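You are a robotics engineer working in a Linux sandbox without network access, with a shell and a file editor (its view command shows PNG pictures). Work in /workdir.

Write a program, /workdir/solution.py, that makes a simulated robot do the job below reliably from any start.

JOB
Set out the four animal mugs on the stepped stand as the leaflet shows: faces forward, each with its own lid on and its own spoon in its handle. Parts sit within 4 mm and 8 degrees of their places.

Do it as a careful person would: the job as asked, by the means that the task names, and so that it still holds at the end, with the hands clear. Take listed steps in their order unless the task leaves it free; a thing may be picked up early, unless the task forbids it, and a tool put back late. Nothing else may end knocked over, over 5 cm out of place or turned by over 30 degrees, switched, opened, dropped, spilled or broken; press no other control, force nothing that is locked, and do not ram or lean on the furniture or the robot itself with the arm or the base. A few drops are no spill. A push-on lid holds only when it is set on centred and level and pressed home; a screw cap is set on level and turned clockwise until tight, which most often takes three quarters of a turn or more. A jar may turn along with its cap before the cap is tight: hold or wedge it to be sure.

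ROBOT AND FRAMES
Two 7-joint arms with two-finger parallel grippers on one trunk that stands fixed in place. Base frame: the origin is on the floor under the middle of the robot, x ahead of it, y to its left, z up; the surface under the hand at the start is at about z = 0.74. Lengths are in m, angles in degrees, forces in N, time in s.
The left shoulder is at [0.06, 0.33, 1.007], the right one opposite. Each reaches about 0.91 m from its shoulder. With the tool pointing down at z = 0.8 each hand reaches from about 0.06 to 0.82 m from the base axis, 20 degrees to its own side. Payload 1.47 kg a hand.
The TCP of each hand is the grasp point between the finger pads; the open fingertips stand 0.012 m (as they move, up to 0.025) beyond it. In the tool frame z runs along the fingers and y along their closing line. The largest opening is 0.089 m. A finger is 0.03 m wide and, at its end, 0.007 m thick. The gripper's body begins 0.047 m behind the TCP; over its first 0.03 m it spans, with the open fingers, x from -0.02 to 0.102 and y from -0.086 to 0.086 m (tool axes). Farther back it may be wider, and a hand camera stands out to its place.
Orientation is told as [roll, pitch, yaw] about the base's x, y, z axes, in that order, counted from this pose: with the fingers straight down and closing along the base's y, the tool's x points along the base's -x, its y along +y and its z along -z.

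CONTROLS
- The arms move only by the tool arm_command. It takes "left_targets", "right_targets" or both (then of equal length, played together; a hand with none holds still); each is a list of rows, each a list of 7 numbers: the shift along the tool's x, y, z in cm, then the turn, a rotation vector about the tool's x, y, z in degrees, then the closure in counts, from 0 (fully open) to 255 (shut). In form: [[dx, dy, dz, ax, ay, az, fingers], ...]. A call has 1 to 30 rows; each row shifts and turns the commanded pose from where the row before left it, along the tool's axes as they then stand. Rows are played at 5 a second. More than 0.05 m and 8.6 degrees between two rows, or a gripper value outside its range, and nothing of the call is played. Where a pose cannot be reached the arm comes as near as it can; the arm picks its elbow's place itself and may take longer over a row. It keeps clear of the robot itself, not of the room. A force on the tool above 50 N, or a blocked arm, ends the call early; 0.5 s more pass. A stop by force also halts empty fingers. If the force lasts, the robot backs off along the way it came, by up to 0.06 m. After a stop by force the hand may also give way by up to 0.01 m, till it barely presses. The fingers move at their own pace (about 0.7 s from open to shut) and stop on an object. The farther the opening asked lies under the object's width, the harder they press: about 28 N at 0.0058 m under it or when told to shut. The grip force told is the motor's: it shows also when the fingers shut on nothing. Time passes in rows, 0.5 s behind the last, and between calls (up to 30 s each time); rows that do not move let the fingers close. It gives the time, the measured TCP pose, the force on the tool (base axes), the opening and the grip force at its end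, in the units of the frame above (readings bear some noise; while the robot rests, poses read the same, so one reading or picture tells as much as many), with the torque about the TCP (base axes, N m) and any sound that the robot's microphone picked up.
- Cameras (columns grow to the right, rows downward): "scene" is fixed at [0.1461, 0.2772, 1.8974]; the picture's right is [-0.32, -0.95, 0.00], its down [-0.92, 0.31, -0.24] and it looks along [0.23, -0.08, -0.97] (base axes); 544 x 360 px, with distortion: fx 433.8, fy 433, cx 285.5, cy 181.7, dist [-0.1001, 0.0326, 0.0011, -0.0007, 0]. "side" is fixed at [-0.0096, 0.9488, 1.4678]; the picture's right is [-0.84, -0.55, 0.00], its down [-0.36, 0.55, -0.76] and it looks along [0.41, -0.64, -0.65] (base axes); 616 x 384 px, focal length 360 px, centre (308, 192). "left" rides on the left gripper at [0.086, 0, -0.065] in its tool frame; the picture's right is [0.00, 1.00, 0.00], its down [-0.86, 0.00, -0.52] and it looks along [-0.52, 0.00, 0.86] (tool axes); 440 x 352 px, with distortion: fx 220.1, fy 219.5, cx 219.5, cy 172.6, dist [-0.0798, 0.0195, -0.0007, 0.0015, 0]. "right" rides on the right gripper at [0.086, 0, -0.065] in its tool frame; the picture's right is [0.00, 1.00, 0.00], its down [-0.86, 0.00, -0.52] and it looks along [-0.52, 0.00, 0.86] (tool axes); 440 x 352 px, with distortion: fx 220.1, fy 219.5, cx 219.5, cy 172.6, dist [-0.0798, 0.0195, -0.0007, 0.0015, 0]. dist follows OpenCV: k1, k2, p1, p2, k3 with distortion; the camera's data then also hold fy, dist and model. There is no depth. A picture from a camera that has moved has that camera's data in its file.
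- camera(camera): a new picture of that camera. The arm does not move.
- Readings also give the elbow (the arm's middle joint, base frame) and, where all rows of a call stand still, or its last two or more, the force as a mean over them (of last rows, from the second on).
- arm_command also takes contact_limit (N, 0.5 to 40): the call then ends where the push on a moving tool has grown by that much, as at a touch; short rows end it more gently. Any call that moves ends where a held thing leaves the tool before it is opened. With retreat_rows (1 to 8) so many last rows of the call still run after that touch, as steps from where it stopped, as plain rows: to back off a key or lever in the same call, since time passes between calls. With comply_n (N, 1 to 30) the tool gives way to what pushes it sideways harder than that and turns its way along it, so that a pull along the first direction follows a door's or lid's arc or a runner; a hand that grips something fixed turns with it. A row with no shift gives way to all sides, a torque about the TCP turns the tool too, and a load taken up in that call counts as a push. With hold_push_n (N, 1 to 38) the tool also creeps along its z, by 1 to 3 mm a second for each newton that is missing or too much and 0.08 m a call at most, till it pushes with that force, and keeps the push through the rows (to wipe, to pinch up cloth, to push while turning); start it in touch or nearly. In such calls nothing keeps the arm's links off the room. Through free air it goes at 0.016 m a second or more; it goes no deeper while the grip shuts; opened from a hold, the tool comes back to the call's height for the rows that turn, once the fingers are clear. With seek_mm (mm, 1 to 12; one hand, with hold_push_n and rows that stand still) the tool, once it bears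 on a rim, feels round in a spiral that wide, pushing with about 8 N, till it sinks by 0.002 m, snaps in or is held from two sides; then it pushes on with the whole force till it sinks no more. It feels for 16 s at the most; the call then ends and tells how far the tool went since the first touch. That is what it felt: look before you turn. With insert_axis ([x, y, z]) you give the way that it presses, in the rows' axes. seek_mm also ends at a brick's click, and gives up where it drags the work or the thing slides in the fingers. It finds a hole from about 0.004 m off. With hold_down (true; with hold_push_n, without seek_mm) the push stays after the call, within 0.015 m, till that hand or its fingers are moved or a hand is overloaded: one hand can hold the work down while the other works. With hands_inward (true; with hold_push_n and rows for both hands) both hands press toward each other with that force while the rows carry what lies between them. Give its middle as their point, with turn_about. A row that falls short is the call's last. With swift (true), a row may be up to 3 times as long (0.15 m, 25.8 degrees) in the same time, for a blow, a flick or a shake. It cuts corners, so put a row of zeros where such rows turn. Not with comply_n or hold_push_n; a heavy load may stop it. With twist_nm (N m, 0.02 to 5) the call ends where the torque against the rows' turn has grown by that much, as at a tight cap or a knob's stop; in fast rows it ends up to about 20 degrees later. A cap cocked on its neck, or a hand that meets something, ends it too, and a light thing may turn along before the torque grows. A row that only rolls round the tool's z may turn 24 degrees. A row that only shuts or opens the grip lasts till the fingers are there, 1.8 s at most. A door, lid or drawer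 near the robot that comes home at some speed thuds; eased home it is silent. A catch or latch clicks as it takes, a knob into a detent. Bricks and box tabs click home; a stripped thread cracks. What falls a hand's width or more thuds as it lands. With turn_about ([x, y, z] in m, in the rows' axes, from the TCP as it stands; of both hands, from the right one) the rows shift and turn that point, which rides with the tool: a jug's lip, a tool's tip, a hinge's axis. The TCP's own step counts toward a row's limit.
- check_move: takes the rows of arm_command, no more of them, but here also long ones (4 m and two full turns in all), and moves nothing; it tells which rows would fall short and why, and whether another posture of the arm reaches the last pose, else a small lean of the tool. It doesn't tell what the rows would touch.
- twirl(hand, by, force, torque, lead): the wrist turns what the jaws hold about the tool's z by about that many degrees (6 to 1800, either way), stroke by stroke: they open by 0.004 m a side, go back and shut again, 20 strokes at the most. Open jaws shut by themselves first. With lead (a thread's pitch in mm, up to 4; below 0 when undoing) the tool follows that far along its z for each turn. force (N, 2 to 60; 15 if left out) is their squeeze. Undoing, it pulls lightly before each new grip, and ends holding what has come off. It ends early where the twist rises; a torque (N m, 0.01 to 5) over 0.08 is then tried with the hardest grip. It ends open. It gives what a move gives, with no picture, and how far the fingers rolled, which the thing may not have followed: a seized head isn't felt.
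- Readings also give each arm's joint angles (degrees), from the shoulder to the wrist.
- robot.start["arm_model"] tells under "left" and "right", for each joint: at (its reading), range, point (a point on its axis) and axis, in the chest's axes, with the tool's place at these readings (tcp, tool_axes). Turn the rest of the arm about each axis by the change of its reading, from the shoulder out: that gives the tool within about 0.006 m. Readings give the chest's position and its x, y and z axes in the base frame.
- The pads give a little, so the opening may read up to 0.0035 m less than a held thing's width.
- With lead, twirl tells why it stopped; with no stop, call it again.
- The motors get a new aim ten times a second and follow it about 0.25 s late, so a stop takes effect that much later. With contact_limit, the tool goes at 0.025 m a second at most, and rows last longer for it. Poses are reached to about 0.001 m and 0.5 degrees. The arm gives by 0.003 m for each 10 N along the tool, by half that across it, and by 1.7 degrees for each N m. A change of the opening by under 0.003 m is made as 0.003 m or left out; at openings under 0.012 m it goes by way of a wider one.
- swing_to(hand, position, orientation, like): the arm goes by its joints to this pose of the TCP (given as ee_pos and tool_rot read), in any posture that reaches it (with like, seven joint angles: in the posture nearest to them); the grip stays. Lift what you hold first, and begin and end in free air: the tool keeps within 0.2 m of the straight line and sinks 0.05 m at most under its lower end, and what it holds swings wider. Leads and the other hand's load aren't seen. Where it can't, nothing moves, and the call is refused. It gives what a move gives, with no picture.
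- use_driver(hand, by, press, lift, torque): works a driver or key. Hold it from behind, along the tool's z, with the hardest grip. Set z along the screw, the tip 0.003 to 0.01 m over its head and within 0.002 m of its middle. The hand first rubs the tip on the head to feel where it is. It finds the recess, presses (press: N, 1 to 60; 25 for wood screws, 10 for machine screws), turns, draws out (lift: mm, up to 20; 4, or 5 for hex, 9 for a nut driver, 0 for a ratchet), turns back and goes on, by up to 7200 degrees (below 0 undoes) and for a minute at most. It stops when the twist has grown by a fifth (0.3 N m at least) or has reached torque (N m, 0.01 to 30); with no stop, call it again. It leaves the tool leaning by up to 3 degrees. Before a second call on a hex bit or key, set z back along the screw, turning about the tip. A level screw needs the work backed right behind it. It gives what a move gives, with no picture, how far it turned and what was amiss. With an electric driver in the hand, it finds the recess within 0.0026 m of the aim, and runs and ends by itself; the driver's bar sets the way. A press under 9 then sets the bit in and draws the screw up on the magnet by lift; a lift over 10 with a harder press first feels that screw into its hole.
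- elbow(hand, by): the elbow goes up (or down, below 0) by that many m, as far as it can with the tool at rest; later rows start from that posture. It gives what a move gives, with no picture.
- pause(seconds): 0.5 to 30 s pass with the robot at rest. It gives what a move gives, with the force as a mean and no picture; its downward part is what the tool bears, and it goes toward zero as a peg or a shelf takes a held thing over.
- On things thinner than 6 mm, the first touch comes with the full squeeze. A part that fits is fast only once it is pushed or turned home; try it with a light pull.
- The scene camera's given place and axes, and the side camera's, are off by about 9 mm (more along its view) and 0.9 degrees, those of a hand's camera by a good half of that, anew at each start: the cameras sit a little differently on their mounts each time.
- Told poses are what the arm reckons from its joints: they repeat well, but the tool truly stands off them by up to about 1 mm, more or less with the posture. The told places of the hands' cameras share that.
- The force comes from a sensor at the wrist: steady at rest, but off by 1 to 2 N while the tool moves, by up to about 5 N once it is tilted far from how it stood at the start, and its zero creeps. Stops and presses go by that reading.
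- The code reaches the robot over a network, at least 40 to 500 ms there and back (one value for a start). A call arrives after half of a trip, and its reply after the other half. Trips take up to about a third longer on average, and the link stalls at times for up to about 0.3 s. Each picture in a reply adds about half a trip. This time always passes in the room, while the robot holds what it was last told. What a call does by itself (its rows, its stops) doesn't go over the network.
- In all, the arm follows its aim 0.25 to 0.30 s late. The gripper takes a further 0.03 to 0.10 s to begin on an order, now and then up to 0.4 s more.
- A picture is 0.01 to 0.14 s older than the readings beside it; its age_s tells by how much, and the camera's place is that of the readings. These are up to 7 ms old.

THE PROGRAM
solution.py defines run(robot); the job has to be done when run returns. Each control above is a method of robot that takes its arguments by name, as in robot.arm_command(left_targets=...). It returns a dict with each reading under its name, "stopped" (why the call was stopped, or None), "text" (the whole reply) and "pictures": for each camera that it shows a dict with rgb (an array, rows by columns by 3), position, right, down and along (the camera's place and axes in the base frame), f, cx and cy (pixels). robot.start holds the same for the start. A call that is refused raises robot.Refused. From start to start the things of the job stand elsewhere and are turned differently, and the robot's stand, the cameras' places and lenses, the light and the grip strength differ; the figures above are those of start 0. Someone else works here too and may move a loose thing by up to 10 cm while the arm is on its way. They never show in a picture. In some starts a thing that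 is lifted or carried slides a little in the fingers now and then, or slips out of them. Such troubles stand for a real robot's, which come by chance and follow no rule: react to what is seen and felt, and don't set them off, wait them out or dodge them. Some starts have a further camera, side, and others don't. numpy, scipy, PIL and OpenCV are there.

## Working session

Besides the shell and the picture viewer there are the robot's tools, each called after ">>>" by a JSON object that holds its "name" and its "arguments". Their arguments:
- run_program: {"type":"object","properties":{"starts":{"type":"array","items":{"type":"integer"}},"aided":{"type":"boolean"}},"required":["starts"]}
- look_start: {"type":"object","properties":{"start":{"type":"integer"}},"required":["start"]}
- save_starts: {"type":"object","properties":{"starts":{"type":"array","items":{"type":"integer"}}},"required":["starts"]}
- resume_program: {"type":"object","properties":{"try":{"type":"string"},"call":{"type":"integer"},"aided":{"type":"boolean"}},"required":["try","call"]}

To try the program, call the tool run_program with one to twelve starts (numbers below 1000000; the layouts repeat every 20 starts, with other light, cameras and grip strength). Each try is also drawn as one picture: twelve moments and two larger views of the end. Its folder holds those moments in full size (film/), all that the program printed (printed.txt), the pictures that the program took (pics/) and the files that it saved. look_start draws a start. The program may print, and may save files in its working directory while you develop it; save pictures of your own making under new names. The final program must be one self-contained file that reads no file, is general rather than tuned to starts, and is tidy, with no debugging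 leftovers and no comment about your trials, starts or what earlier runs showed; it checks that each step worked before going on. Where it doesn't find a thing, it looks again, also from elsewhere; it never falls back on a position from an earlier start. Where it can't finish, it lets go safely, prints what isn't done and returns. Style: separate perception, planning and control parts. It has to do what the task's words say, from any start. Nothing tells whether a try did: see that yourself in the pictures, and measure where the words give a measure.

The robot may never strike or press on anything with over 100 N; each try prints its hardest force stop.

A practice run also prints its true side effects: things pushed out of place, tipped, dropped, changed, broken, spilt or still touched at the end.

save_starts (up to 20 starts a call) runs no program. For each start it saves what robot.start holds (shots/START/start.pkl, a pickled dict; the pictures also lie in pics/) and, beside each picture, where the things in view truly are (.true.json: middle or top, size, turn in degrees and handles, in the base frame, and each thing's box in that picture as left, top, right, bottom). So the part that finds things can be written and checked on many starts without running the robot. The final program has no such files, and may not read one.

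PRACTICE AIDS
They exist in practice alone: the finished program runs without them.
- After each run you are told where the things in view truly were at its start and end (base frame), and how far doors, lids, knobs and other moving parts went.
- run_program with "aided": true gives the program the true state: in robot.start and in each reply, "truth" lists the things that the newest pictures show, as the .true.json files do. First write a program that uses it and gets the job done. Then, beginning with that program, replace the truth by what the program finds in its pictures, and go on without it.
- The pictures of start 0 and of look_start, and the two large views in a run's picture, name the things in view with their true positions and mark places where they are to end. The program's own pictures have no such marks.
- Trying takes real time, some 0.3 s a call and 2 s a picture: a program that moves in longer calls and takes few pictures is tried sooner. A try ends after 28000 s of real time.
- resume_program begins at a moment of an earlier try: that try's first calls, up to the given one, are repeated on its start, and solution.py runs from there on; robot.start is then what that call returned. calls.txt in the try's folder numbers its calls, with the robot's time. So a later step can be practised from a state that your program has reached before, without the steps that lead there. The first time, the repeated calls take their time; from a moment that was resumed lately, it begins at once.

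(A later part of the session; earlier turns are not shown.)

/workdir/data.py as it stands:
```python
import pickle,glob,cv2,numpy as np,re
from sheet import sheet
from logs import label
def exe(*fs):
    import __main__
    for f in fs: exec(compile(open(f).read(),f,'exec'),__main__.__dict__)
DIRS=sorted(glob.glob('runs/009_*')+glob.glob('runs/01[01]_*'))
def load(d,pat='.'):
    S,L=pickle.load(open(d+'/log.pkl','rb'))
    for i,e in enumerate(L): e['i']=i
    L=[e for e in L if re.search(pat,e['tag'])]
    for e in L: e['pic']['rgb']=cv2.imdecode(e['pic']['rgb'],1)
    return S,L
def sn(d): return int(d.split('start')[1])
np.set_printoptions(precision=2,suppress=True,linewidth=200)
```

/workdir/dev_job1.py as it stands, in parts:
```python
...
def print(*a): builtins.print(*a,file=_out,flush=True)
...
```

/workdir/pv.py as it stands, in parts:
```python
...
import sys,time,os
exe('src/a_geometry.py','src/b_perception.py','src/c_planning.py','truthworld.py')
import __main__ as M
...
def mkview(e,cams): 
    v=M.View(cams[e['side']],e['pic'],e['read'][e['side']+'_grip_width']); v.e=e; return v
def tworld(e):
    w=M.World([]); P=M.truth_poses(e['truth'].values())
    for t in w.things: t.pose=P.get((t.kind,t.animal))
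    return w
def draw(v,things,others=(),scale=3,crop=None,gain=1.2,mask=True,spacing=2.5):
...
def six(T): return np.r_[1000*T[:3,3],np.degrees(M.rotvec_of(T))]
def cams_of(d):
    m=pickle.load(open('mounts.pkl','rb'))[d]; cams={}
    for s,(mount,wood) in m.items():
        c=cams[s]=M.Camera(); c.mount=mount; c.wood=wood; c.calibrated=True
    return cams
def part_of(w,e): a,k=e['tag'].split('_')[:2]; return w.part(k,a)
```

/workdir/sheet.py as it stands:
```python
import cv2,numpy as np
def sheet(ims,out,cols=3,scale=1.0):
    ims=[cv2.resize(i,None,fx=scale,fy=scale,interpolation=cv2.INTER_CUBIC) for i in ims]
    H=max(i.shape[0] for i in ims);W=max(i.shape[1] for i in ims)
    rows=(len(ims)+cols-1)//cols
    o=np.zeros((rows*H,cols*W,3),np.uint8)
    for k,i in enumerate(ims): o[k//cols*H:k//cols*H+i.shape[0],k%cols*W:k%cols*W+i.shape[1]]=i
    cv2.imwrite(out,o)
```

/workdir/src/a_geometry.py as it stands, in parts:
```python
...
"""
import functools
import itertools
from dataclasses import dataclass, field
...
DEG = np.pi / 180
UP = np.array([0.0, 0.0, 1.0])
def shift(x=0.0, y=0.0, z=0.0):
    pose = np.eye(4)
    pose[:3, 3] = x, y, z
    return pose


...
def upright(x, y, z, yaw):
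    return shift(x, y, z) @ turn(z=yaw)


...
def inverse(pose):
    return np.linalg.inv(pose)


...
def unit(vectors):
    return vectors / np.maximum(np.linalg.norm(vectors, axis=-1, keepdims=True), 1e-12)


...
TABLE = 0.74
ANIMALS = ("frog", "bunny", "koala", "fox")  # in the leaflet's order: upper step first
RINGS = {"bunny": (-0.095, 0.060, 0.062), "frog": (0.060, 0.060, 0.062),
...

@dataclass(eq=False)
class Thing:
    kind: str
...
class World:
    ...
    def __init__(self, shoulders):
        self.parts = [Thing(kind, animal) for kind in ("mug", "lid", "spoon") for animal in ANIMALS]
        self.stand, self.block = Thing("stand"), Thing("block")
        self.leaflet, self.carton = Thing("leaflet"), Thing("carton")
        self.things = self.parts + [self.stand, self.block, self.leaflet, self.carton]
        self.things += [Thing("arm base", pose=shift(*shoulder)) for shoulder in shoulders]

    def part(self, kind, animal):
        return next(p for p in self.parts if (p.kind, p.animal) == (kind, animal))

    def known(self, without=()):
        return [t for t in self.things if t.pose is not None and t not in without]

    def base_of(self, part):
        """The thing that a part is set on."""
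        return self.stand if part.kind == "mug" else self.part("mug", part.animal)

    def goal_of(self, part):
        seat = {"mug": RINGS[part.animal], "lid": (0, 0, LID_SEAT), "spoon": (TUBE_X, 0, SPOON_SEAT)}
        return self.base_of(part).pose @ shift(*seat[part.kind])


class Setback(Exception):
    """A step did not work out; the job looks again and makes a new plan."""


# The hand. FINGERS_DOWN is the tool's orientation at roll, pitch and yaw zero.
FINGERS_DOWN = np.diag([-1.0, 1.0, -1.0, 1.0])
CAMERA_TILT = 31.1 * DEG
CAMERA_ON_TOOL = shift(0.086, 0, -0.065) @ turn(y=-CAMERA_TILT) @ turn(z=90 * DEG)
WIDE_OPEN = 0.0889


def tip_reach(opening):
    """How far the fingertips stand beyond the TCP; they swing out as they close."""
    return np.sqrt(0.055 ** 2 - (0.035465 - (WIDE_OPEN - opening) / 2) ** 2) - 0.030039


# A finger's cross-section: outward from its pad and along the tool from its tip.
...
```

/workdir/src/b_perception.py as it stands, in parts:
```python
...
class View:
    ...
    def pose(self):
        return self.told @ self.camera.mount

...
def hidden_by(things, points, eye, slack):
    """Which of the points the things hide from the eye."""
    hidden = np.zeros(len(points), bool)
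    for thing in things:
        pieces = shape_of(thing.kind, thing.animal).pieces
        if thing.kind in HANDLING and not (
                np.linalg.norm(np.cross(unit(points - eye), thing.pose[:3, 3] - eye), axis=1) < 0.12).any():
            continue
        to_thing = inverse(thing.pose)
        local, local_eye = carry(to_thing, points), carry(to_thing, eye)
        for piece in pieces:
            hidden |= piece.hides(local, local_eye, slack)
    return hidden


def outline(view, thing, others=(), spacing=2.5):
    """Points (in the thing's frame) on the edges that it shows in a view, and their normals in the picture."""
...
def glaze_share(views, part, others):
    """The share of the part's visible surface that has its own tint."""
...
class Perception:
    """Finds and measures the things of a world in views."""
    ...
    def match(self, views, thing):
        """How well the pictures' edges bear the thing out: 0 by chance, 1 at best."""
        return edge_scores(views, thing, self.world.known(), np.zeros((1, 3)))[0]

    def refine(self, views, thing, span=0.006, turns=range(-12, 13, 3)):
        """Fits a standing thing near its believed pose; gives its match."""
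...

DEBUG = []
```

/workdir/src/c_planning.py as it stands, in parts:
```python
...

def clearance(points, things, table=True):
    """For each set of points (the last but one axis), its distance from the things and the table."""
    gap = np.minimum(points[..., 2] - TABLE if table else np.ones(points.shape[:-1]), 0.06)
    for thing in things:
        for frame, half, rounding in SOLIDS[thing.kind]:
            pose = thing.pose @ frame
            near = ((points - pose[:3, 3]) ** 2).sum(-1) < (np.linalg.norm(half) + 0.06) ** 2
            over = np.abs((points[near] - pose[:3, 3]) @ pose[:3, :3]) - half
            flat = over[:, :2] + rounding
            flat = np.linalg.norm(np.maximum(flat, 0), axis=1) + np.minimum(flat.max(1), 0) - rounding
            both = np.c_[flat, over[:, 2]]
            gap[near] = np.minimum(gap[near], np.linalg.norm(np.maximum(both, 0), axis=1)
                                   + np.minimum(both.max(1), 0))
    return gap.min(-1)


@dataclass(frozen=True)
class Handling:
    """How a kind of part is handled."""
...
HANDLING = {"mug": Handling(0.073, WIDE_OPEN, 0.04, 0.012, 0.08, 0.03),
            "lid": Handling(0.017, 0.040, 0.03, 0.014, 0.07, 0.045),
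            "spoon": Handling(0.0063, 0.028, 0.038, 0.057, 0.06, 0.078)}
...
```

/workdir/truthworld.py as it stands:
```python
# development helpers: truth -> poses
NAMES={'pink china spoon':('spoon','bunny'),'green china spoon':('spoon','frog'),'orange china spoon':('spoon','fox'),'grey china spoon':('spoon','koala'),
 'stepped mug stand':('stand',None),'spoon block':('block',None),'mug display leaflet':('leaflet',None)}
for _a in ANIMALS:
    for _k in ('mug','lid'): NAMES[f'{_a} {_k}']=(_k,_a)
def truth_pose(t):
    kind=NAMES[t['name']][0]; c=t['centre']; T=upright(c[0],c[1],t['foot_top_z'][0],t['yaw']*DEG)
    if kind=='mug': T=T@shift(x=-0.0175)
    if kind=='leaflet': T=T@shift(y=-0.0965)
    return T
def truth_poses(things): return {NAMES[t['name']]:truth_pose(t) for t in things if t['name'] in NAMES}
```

View /workdir/runs/011_start104/film.png

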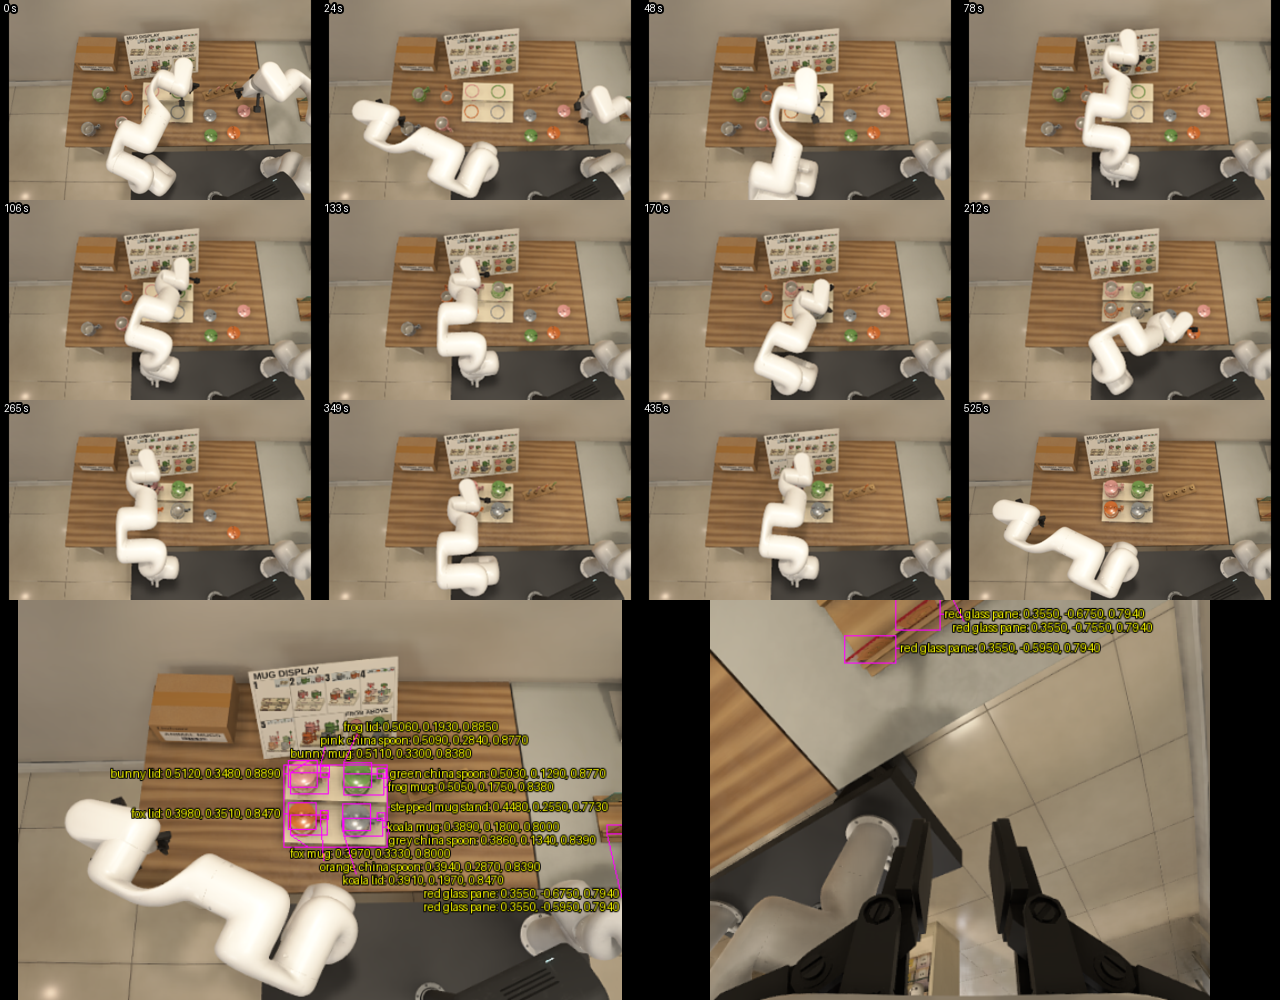

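```bash
cd /workdir; python -c "
import cv2,glob
from sheet import sheet
fs=['runs/004_start0/pics/%03d_left.png'%i for i in (2,5,8,10)]
sheet([cv2.imread(f) for f in fs],'v/a.png',2,1.6)"
```

```text
(no output)
```

View /workdir/v/a.png

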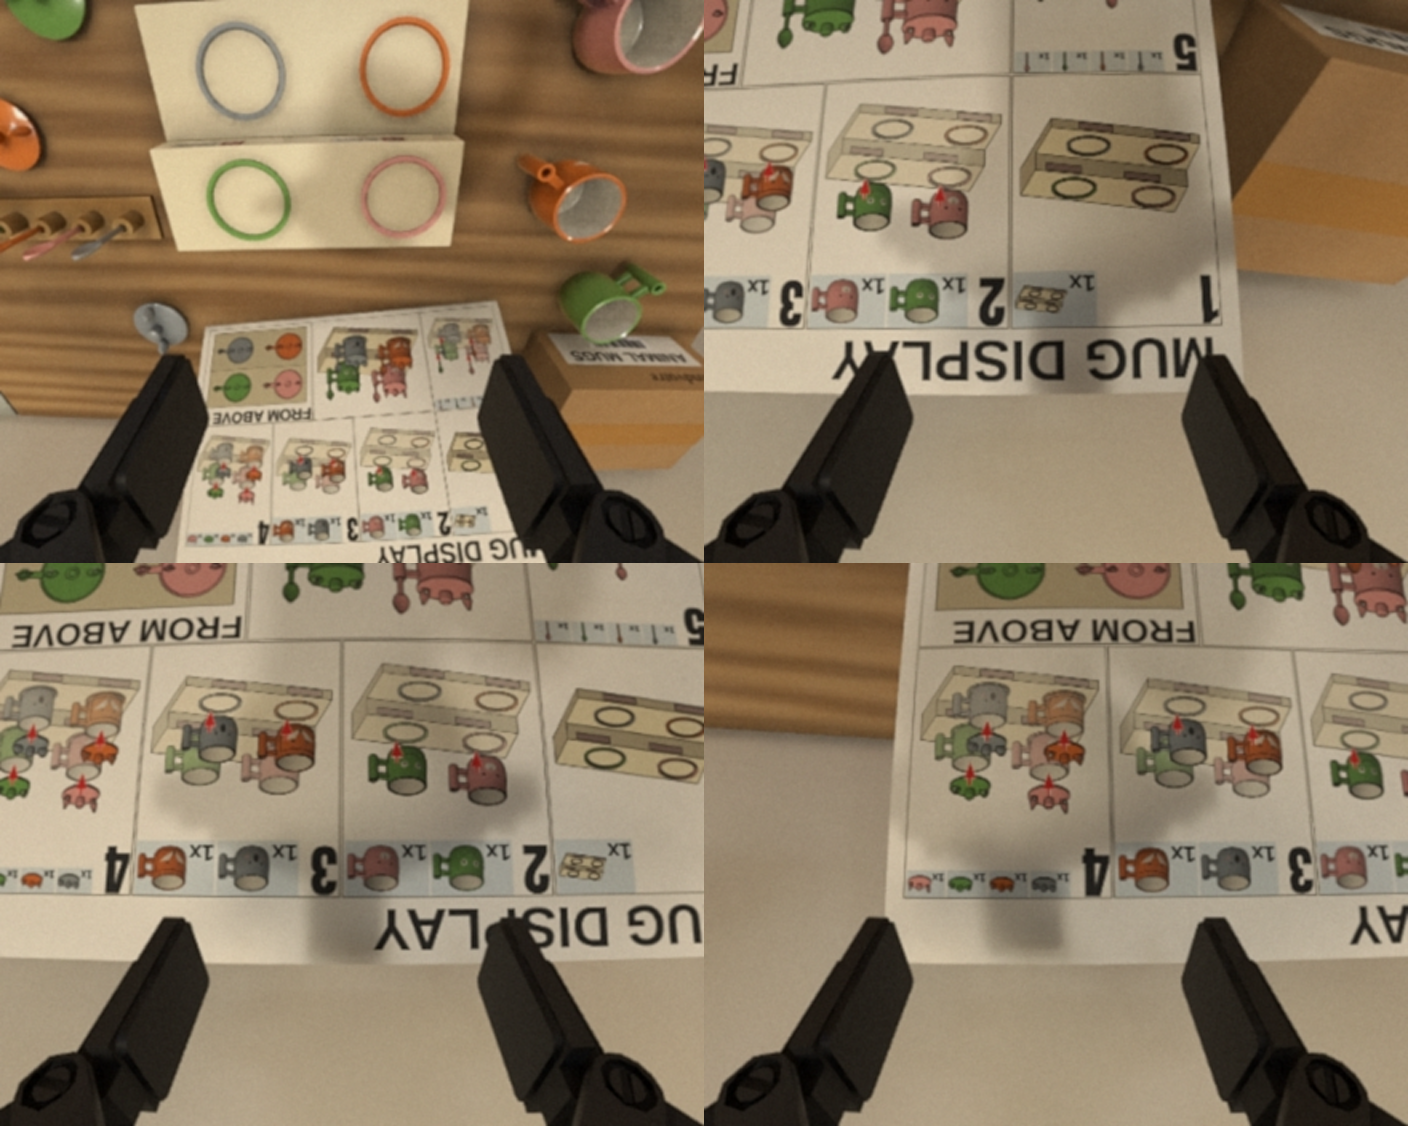

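```bash
cd /workdir; export OMP_NUM_THREADS=1 OPENBLAS_NUM_THREADS=1
cat > t_s0.py <<'E'
from pv import *
import json
for d in sorted(glob.glob('shots/*')):
    S=pickle.load(open(d+'/start.pkl','rb'))
    print(d,S['left_ee_pos'],S['right_ee_pos'],S['left_tool_rot'],S['right_tool_rot'],S['chest position'])
E
python t_s0.py | cut -c1-150 | head -30
cat > t_base.py <<'E'
from pv import *
from multiprocessing import Pool
def one(d):
    S,L=load(d,'_(pre|at|hover|after|study)|final'); cams=cams_of(d); R=[]; rng=np.random.default_rng(sn(d))
    for e in L:
        w=tworld(e); pc=Perception(w)
        if e['tag']=='final':
            v=mkview(e,cams)
            for p in w.parts:
                T=p.pose; p.pose=T@upright(*rng.normal(0,0.0007,2),0,rng.normal(0,.7*DEG))
                if p.kind=='lid': p.pose[2,3]=w.goal_of(p)[2,3]
                m=pc.refine([v],p,0.003,[0] if p.kind=='spoon' else [-2,0,2])
                R.append((p.kind,'final',sn(d),e['i'],m,glaze_share([v],p,w.known()),*six(inverse(T)@p.pose))); p.pose=T
            continue
        p=part_of(w,e); tag=e['tag'].split('_')[2]
        if p.kind=='spoon' and tag in('pre','at','study'): b=w.block
        elif tag in('hover','after'): b=w.base_of(p)
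        else: continue
        v=mkview(e,cams); T=b.pose
        for name,off in(('',rng.normal(0,0.0007,2)),(' wrong',rng.uniform(.02,.09)*unit(rng.normal(size=2)))):
            b.pose=T@upright(*off,0,rng.normal(0,.5*DEG))
            m=pc.refine([v],b,0.002,[0]); g=glaze_share([v],b,w.known()) if b.kind=='mug' else 0
            R.append((b.kind+name,p.kind+' '+tag,sn(d),e['i'],m,g,*six(inverse(T)@b.pose)))
    return R
if __name__=='__main__':
    cv2.setNumThreads(1)
    with Pool(2) as p: R=sum(p.map(one,DIRS,1),[])
    for k in sorted({r[:2] for r in R}):
        A=np.array([r[2:] for r in R if r[:2]==k]); print(k,len(A),'match',np.percentile(A[:,2],[0,5,50,95,100]),'glaze',np.percentile(A[:,3],[0,5,50,100]))
        if 'wrong' not in k[0]: print('     mean',A[:,[4,5,9]].mean(0),'sd',A[:,[4,5,9]].std(0),'max',np.abs(A[:,[4,5,9]]).max(0),'worst',A[np.argsort(-np.abs(A[:,4:10]).max(1))[:3],:2].astype(int).tolist())
E
time python t_base.py
```

```text
shots/0 [0.4082, 0.2182, 1.0931] [0.432, -0.1658, 1.0338] [0.0, 0.0, 0.1] [0.0, 0.0, 0.0] [0.0, -0.0001, 1.007]
shots/1 [0.4099, 0.2144, 1.064] [0.3706, -0.1259, 1.0742] [-0.1, 0.0, 0.1] [0.0, 0.0, 0.1] [-0.0001, 0.0001, 1.007]
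shots/10 [0.4164, 0.2024, 1.0901] [0.4085, -0.2191, 1.0388] [0.0, 0.0, 0.1] [0.1, -0.1, -0.1] [-0.0, -0.0, 1.0069]
shots/1005 [0.3554, 0.2975, 1.1034] [0.3857, -0.0695, 1.0733] [0.0, -0.2, 0.1] [0.0, 0.0, 0.0] [0.0, 0.0001, 1.0071]
shots/1010 [0.4332, 0.1636, 0.9998] [0.4161, -0.2019, 1.019] [0.0, 0.0, 0.0] [-0.1, 0.0, 0.1] [-0.0, 0.0, 1.007]
shots/11 [0.4461, 0.1229, 1.0026] [0.4134, -0.2077, 1.0205] [0.0, 0.0, -0.1] [0.0, 0.0, 0.1] [-0.0, 0.0001, 1.007]
shots/12 [0.4137, 0.2073, 1.0491] [0.372, -0.1229, 1.0865] [0.0, 0.0, 0.0] [0.0, 0.0, 0.0] [0.0001, 0.0001, 1.007]
shots/123456 [0.4078, 0.3443, 1.024] [0.4526, -0.0973, 1.0093] [0.0, 0.0, 0.0] [0.0, 0.0, 0.0] [-0.0001, 0.0003, 1.0072]
shots/13 [0.45, 0.1078, 1.0191] [0.4501, -0.2638, 1.0255] [0.0, 0.0, 0.0] [-0.1, 0.0, 0.1] [0.0001, -0.0002, 1.007]
shots/14 [0.4215, 0.1906, 1.0738] [0.5336, -0.2782, 1.0076] [0.0, 0.0, 0.0] [0.0, -0.1, 0.0] [0.0, 0.0, 1.007]
shots/15 [0.444, 0.132, 1.0194] [0.4226, -0.1891, 1.0367] [0.0, 0.0, 0.1] [0.0, 0.0, 0.1] [0.0002, -0.0, 1.007]
shots/16 [0.4116, 0.2701, 1.0454] [0.5429, -0.0886, 1.0] [-0.1, 0.0, 0.3] [0.0, -0.1, 0.1] [0.0002, -0.0, 1.007]
shots/17 [0.4294, 0.1724, 1.0438] [0.4207, -0.1934, 1.067] [0.0, 0.0, 0.0] [-0.1, -0.1, 0.0] [0.0001, -0.0, 1.0069]
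shots/18 [0.3689, 0.1296, 1.0819] [0.4213, -0.1916, 1.0799] [0.0, 0.0, -0.1] [0.0, -0.1, 0.1] [-0.0001, -0.0, 1.007]
shots/19 [0.4029, 0.2293, 1.0491] [0.3768, -0.1043, 1.0675] [-0.1, -0.1, 0.2] [0.0, 0.1, 0.2] [0.0, 0.0002, 1.0072]
shots/2 [0.4354, 0.1573, 1.0287] [0.4339, -0.1616, 1.069] [0.0, 0.0, 0.1] [0.0, 0.0, 0.0] [-0.0, -0.0001, 1.0069]
shots/20 [0.4075, 0.2193, 1.0977] [0.4207, -0.1938, 1.0281] [0.0, 0.0, 0.0] [0.0, 0.0, 0.0] [0.0001, 0.0002, 1.0071]
shots/21 [0.4627, 0.2031, 1.0292] [0.3622, -0.1492, 1.0974] [0.0, 0.0, 0.0] [0.1, 0.0, 0.1] [0.0001, -0.0002, 1.007]
shots/25 [0.4773, 0.3669, 1.0096] [0.3814, -0.088, 1.0658] [0.0, 0.0, -0.1] [0.0, 0.0, 0.0] [0.0, -0.0001, 1.007]
shots/3 [0.3734, 0.1192, 1.0689] [0.4078, -0.2191, 1.0771] [0.0, 0.0, 0.1] [0.0, -0.1, 0.0] [0.0001, 0.0, 1.0072]
shots/30 [0.4312, 0.1676, 1.0577] [0.4626, -0.2429, 1.0019] [0.0, -0.1, 0.0] [0.1, 0.0, -0.1] [-0.0001, 0.0, 1.0071]
shots/4 [0.4297, 0.1718, 1.0549] [0.4364, -0.1541, 1.0162] [-0.1, 0.0, 0.0] [0.0, 0.0, 0.0] [0.0002, 0.0001, 1.0072]
shots/5 [0.4034, 0.2808, 1.0707] [0.451, -0.1018, 1.0314] [0.0, 0.1, 0.1] [0.0, 0.2, -0.1] [0.0001, 0.0001, 1.007]
shots/50 [0.433, 0.1625, 1.0221] [0.4195, -0.1963, 1.0229] [0.0, 0.0, -0.1] [0.0, 0.0, 0.1] [0.0001, 0.0001, 1.0069]
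shots/6 [0.5659, 0.3423, 1.0175] [0.4377, -0.1508, 1.0207] [0.0, 0.0, 0.1] [0.1, 0.0, -0.1] [0.0001, 0.0002, 1.0073]
shots/7 [0.4046, 0.2252, 1.0826] [0.5001, -0.1096, 1.034] [0.0, 0.0, 0.0] [0.1, 0.0, -0.2] [0.0001, -0.0, 1.0069]
shots/70 [0.4334, 0.1628, 1.0216] [0.4392, -0.147, 1.0237] [-0.2, -0.1, 0.2] [-0.1, 0.0, 0.1] [0.0, 0.0, 1.0069]
shots/8 [0.3648, 0.2857, 1.1014] [0.4939, -0.0895, 1.0333] [0.1, 0.1, 0.1] [0.0, 0.0, 0.0] [0.0, 0.0, 1.0071]
shots/9 [0.4477, 0.291, 1.0177] [0.4597, -0.0537, 1.0054] [0.0, 0.0, 0.0] [0.0, 0.0, 0.0] [0.0, -0.0001, 1.007]
shots/999999 [0.3634, 0.1475, 1.1012] [0.4154, -0.2031, 1.0173] [0.0, -0.1, 0.1] [-0.1, 0.0, 0.1] [0.0002, 0.0, 1.0071]
('block', 'spoon at') 68 match [0.36 0.4  0.52 0.64 0.67] glaze [0. 0. 0. 0.]
     mean [-0.09 -0.01 -0.04] sd [0.6  0.44 0.27] max [1.47 1.05 0.58] worst [[10, 62], [104, 70], [111, 84]]
('block', 'spoon pre') 68 match [0.35 0.39 0.51 0.61 0.62] glaze [0. 0. 0. 0.]
     mean [-0.07 -0.09 -0.03] sd [0.65 0.49 0.27] max [1.7  1.38 0.6 ] worst [[10, 61], [108, 77], [15, 74]]
('block', 'spoon study') 17 match [0.33 0.36 0.4  0.45 0.48] glaze [0. 0. 0. 0.]
     mean [ 0.2  -0.57  0.02] sd [0.76 0.79 0.22] max [1.58 1.82 0.49] worst [[109, 64], [0, 83], [10, 60]]
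('block wrong', 'spoon at') 68 match [-0.08 -0.02  0.04  0.18  0.3 ] glaze [0. 0. 0. 0.]
('block wrong', 'spoon pre') 68 match [-0.06 -0.03  0.05  0.16  0.23] glaze [0. 0. 0. 0.]
('block wrong', 'spoon study') 17 match [-0.05 -0.04  0.03  0.15  0.15] glaze [0. 0. 0. 0.]
('lid', 'final') 136 match [0.26 0.3  0.4  0.54 0.56] glaze [0.54 0.65 0.95 0.99]
     mean [ 0.04 -0.01  0.08] sd [0.73 0.64 1.15] max [1.89 1.8  4.02] worst [[111, 91], [103, 92], [111, 90]]
('mug', 'final') 136 match [0.1  0.18 0.31 0.42 0.47] glaze [0.18 0.23 0.74 0.9 ]
     mean [ 0.03 -0.5  -0.12] sd [1.   1.65 3.32] max [ 3.11  6.06 11.32] worst [[108, 92], [118, 91], [0, 113]]
('mug', 'lid after') 68 match [0.42 0.48 0.54 0.63 0.66] glaze [0.08 0.14 0.62 0.87]
     mean [ 0.06 -0.13  0.19] sd [0.58 0.64 0.46] max [1.41 1.56 2.03] worst [[12, 60], [103, 40], [107, 53]]
('mug', 'lid hover') 68 match [0.51 0.52 0.59 0.68 0.72] glaze [0.1  0.23 0.69 0.89]
     mean [ 0.06  0.06 -0.02] sd [0.52 0.49 1.  ] max [1.29 1.37 6.24] worst [[15, 56], [113, 54], [104, 44]]
('mug', 'spoon after') 68 match [0.09 0.16 0.4  0.55 0.62] glaze [0.02 0.06 0.27 0.8 ]
     mean [ 0.65  0.27 -0.29] sd [1.12 8.53 7.68] max [ 4.52 19.21 18.17] worst [[12, 75], [116, 75], [101, 75]]
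('mug', 'spoon hover') 68 match [0.06 0.25 0.47 0.58 0.68] glaze [0.15 0.18 0.61 0.9 ]
     mean [ 0.17  0.39 -0.28] sd [0.82 5.87 5.21] max [ 3.26 20.86 17.35] worst [[103, 73], [0, 108], [111, 86]]
('mug wrong', 'lid after') 68 match [-0.18 -0.08  0.02  0.15  0.23] glaze [0.   0.01 0.06 0.48]
('mug wrong', 'lid hover') 68 match [-0.11 -0.08  0.03  0.21  0.33] glaze [0.   0.01 0.13 0.71]
('mug wrong', 'spoon after') 68 match [-0.19 -0.13  0.04  0.17  0.28] glaze [0.   0.01 0.02 0.76]
('mug wrong', 'spoon hover') 68 match [-0.15 -0.07  0.04  0.2   0.35] glaze [0.   0.   0.02 0.5 ]
('spoon', 'final') 136 match [0.07 0.18 0.3  0.42 0.46] glaze [0.31 0.39 0.75 0.97]
     mean [ 0.01 -2.25  0.25] sd [0.94 1.66 7.12] max [ 2.97  6.1  19.99] worst [[103, 91], [106, 91], [5, 90]]
('stand', 'mug after') 68 match [0.46 0.62 0.74 0.79 0.8 ] glaze [0. 0. 0. 0.]
     mean [ 0.13  0.09 -0.04] sd [0.55 0.71 0.36] max [1.36 4.57 1.93] worst [[104, 28], [102, 32], [12, 24]]
('stand', 'mug hover') 68 match [0.48 0.57 0.77 0.83 0.86] glaze [0. 0. 0. 0.]
     mean [0.03 0.04 0.01] sd [0.58 0.86 0.3 ] max [1.27 4.74 0.75] worst [[104, 27], [111, 32], [12, 23]]
('stand wrong', 'mug after') 68 match [-0.09 -0.03  0.04  0.31  0.5 ] glaze [0. 0. 0. 0.]
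('stand wrong', 'mug hover') 68 match [-0.08 -0.06  0.04  0.35  0.39] glaze [0. 0. 0. 0.]
real	0m40.586s
user	1m15.291s
sys	0m1.024s
```

```bash
cd /workdir; mkdir -p old; cp -r src old/src_v1
python - <<'E'
import re
def sub(path, old, new, count=1):
    s=open(path).read()
    assert s.count(old)>=1, (path, old)
    open(path,'w').write(s.replace(old,new,count) if count else s.replace(old,new))
A,B,C='src/a_geometry.py','src/b_perception.py','src/c_planning.py'
# ---- geometry
s=open(C).read()
cl=s[s.index('def clearance('):s.index('@dataclass(frozen=True)\nclass Handling')]
open(C,'w').write(s.replace(cl,''))
sub(A,'@dataclass(eq=False)\nclass Thing:',cl+'@dataclass(eq=False)\nclass Thing:')
sub(A,'import functools\n','import contextlib\nimport functools\n')
sub(A,'ANIMALS = (','PART_KINDS = ("mug", "lid", "spoon")\nANIMALS = (')
sub(A,'for kind in ("mug", "lid", "spoon") for animal in ANIMALS]','for kind in PART_KINDS for animal in ANIMALS]')
sub(A,'''        return self.base_of(part).pose @ shift(*seat[part.kind])
''','''        return self.base_of(part).pose @ shift(*seat[part.kind])

    def support(self, part, pose):
        """The thing on or in which a part at a pose rests; None for the table."""
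        for thing in self.known([part]):
            if thing.kind in ("mug", "block", "stand") and thing.kind != part.kind and clearance(
                    pose[None, :3, 3] + 0.002 * UP, [thing], table=False) < 0.006:
                return thing
        return None

    def riders(self, thing):
        return [p for p in self.parts if p.pose is not None and self.support(p, p.pose) is thing]

    def move(self, thing, pose):
        """Corrects the pose of a thing, together with what rests on it."""
        for rider in self.riders(thing):
            self.move(rider, pose @ inverse(thing.pose) @ rider.pose)
        thing.pose = pose
''')
# ---- perception
sub(B,'thing.kind in HANDLING','thing.kind in PART_KINDS',0)
s=open(B).read()
s=re.sub(r' *if DEBUG:.*\n','',s).replace('\n\n\nDEBUG = []','')
open(B,'w').write(s)
E
grep -n "DEBUG" src/*.py; grep -n "class Perception" src/b_perception.py; grep -n "^STANDING\|^HELD" src/b_perception.py
```

```text
469:class Perception:
283:STANDING = np.array([0.01, 0.01, 1e-5, 1e-5, 1e-5, 20 * DEG])  # how unsure the pose of a standing thing is
284:HELD = np.array([0.002, 0.002, 0.004, 1.5 * DEG, 1.5 * DEG, 5 * DEG])
```

```bash
cd /workdir; export OMP_NUM_THREADS=1 OPENBLAS_NUM_THREADS=1
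sed -i 's/pose\[None, :3, 3\] + 0.002 \* UP, \[thing\]/pose[None, :3, 3], [thing]/' src/a_geometry.py
cat > t_v3.py <<'E'
from pv import *
ims=[]
for s,i in ((103,73),(0,108),(111,86),(104,64),(12,74),(5,70)):
    d=[d for d in DIRS if sn(d)==s][0]; S,L=load(d,'spoon_hover'); e=min(L,key=lambda e:abs(e['i']-i)); w=tworld(e); v=mkview(e,cams_of(d)); p=part_of(w,e); b=w.base_of(p)
    pc=Perception(w); print(s,e['i'],e['tag'],pc.match([v],b),len(outline(v,b,w.known())[0]))
    ims.append(draw(v,[b,p],w.known(),2))
sheet(ims,'v/a.png',3,0.62)
E
python t_v3.py
```

```text
103 73 bunny_spoon_hover 0.3775271646802946 56
0 108 fox_spoon_hover 0.479983938719405 60
111 86 fox_spoon_hover 0.4928826148718819 55
104 65 frog_spoon_hover 0.38682492572594984 57
12 72 bunny_spoon_hover 0.4101471175487462 60
5 70 bunny_spoon_hover 0.5228821082782531 57
```

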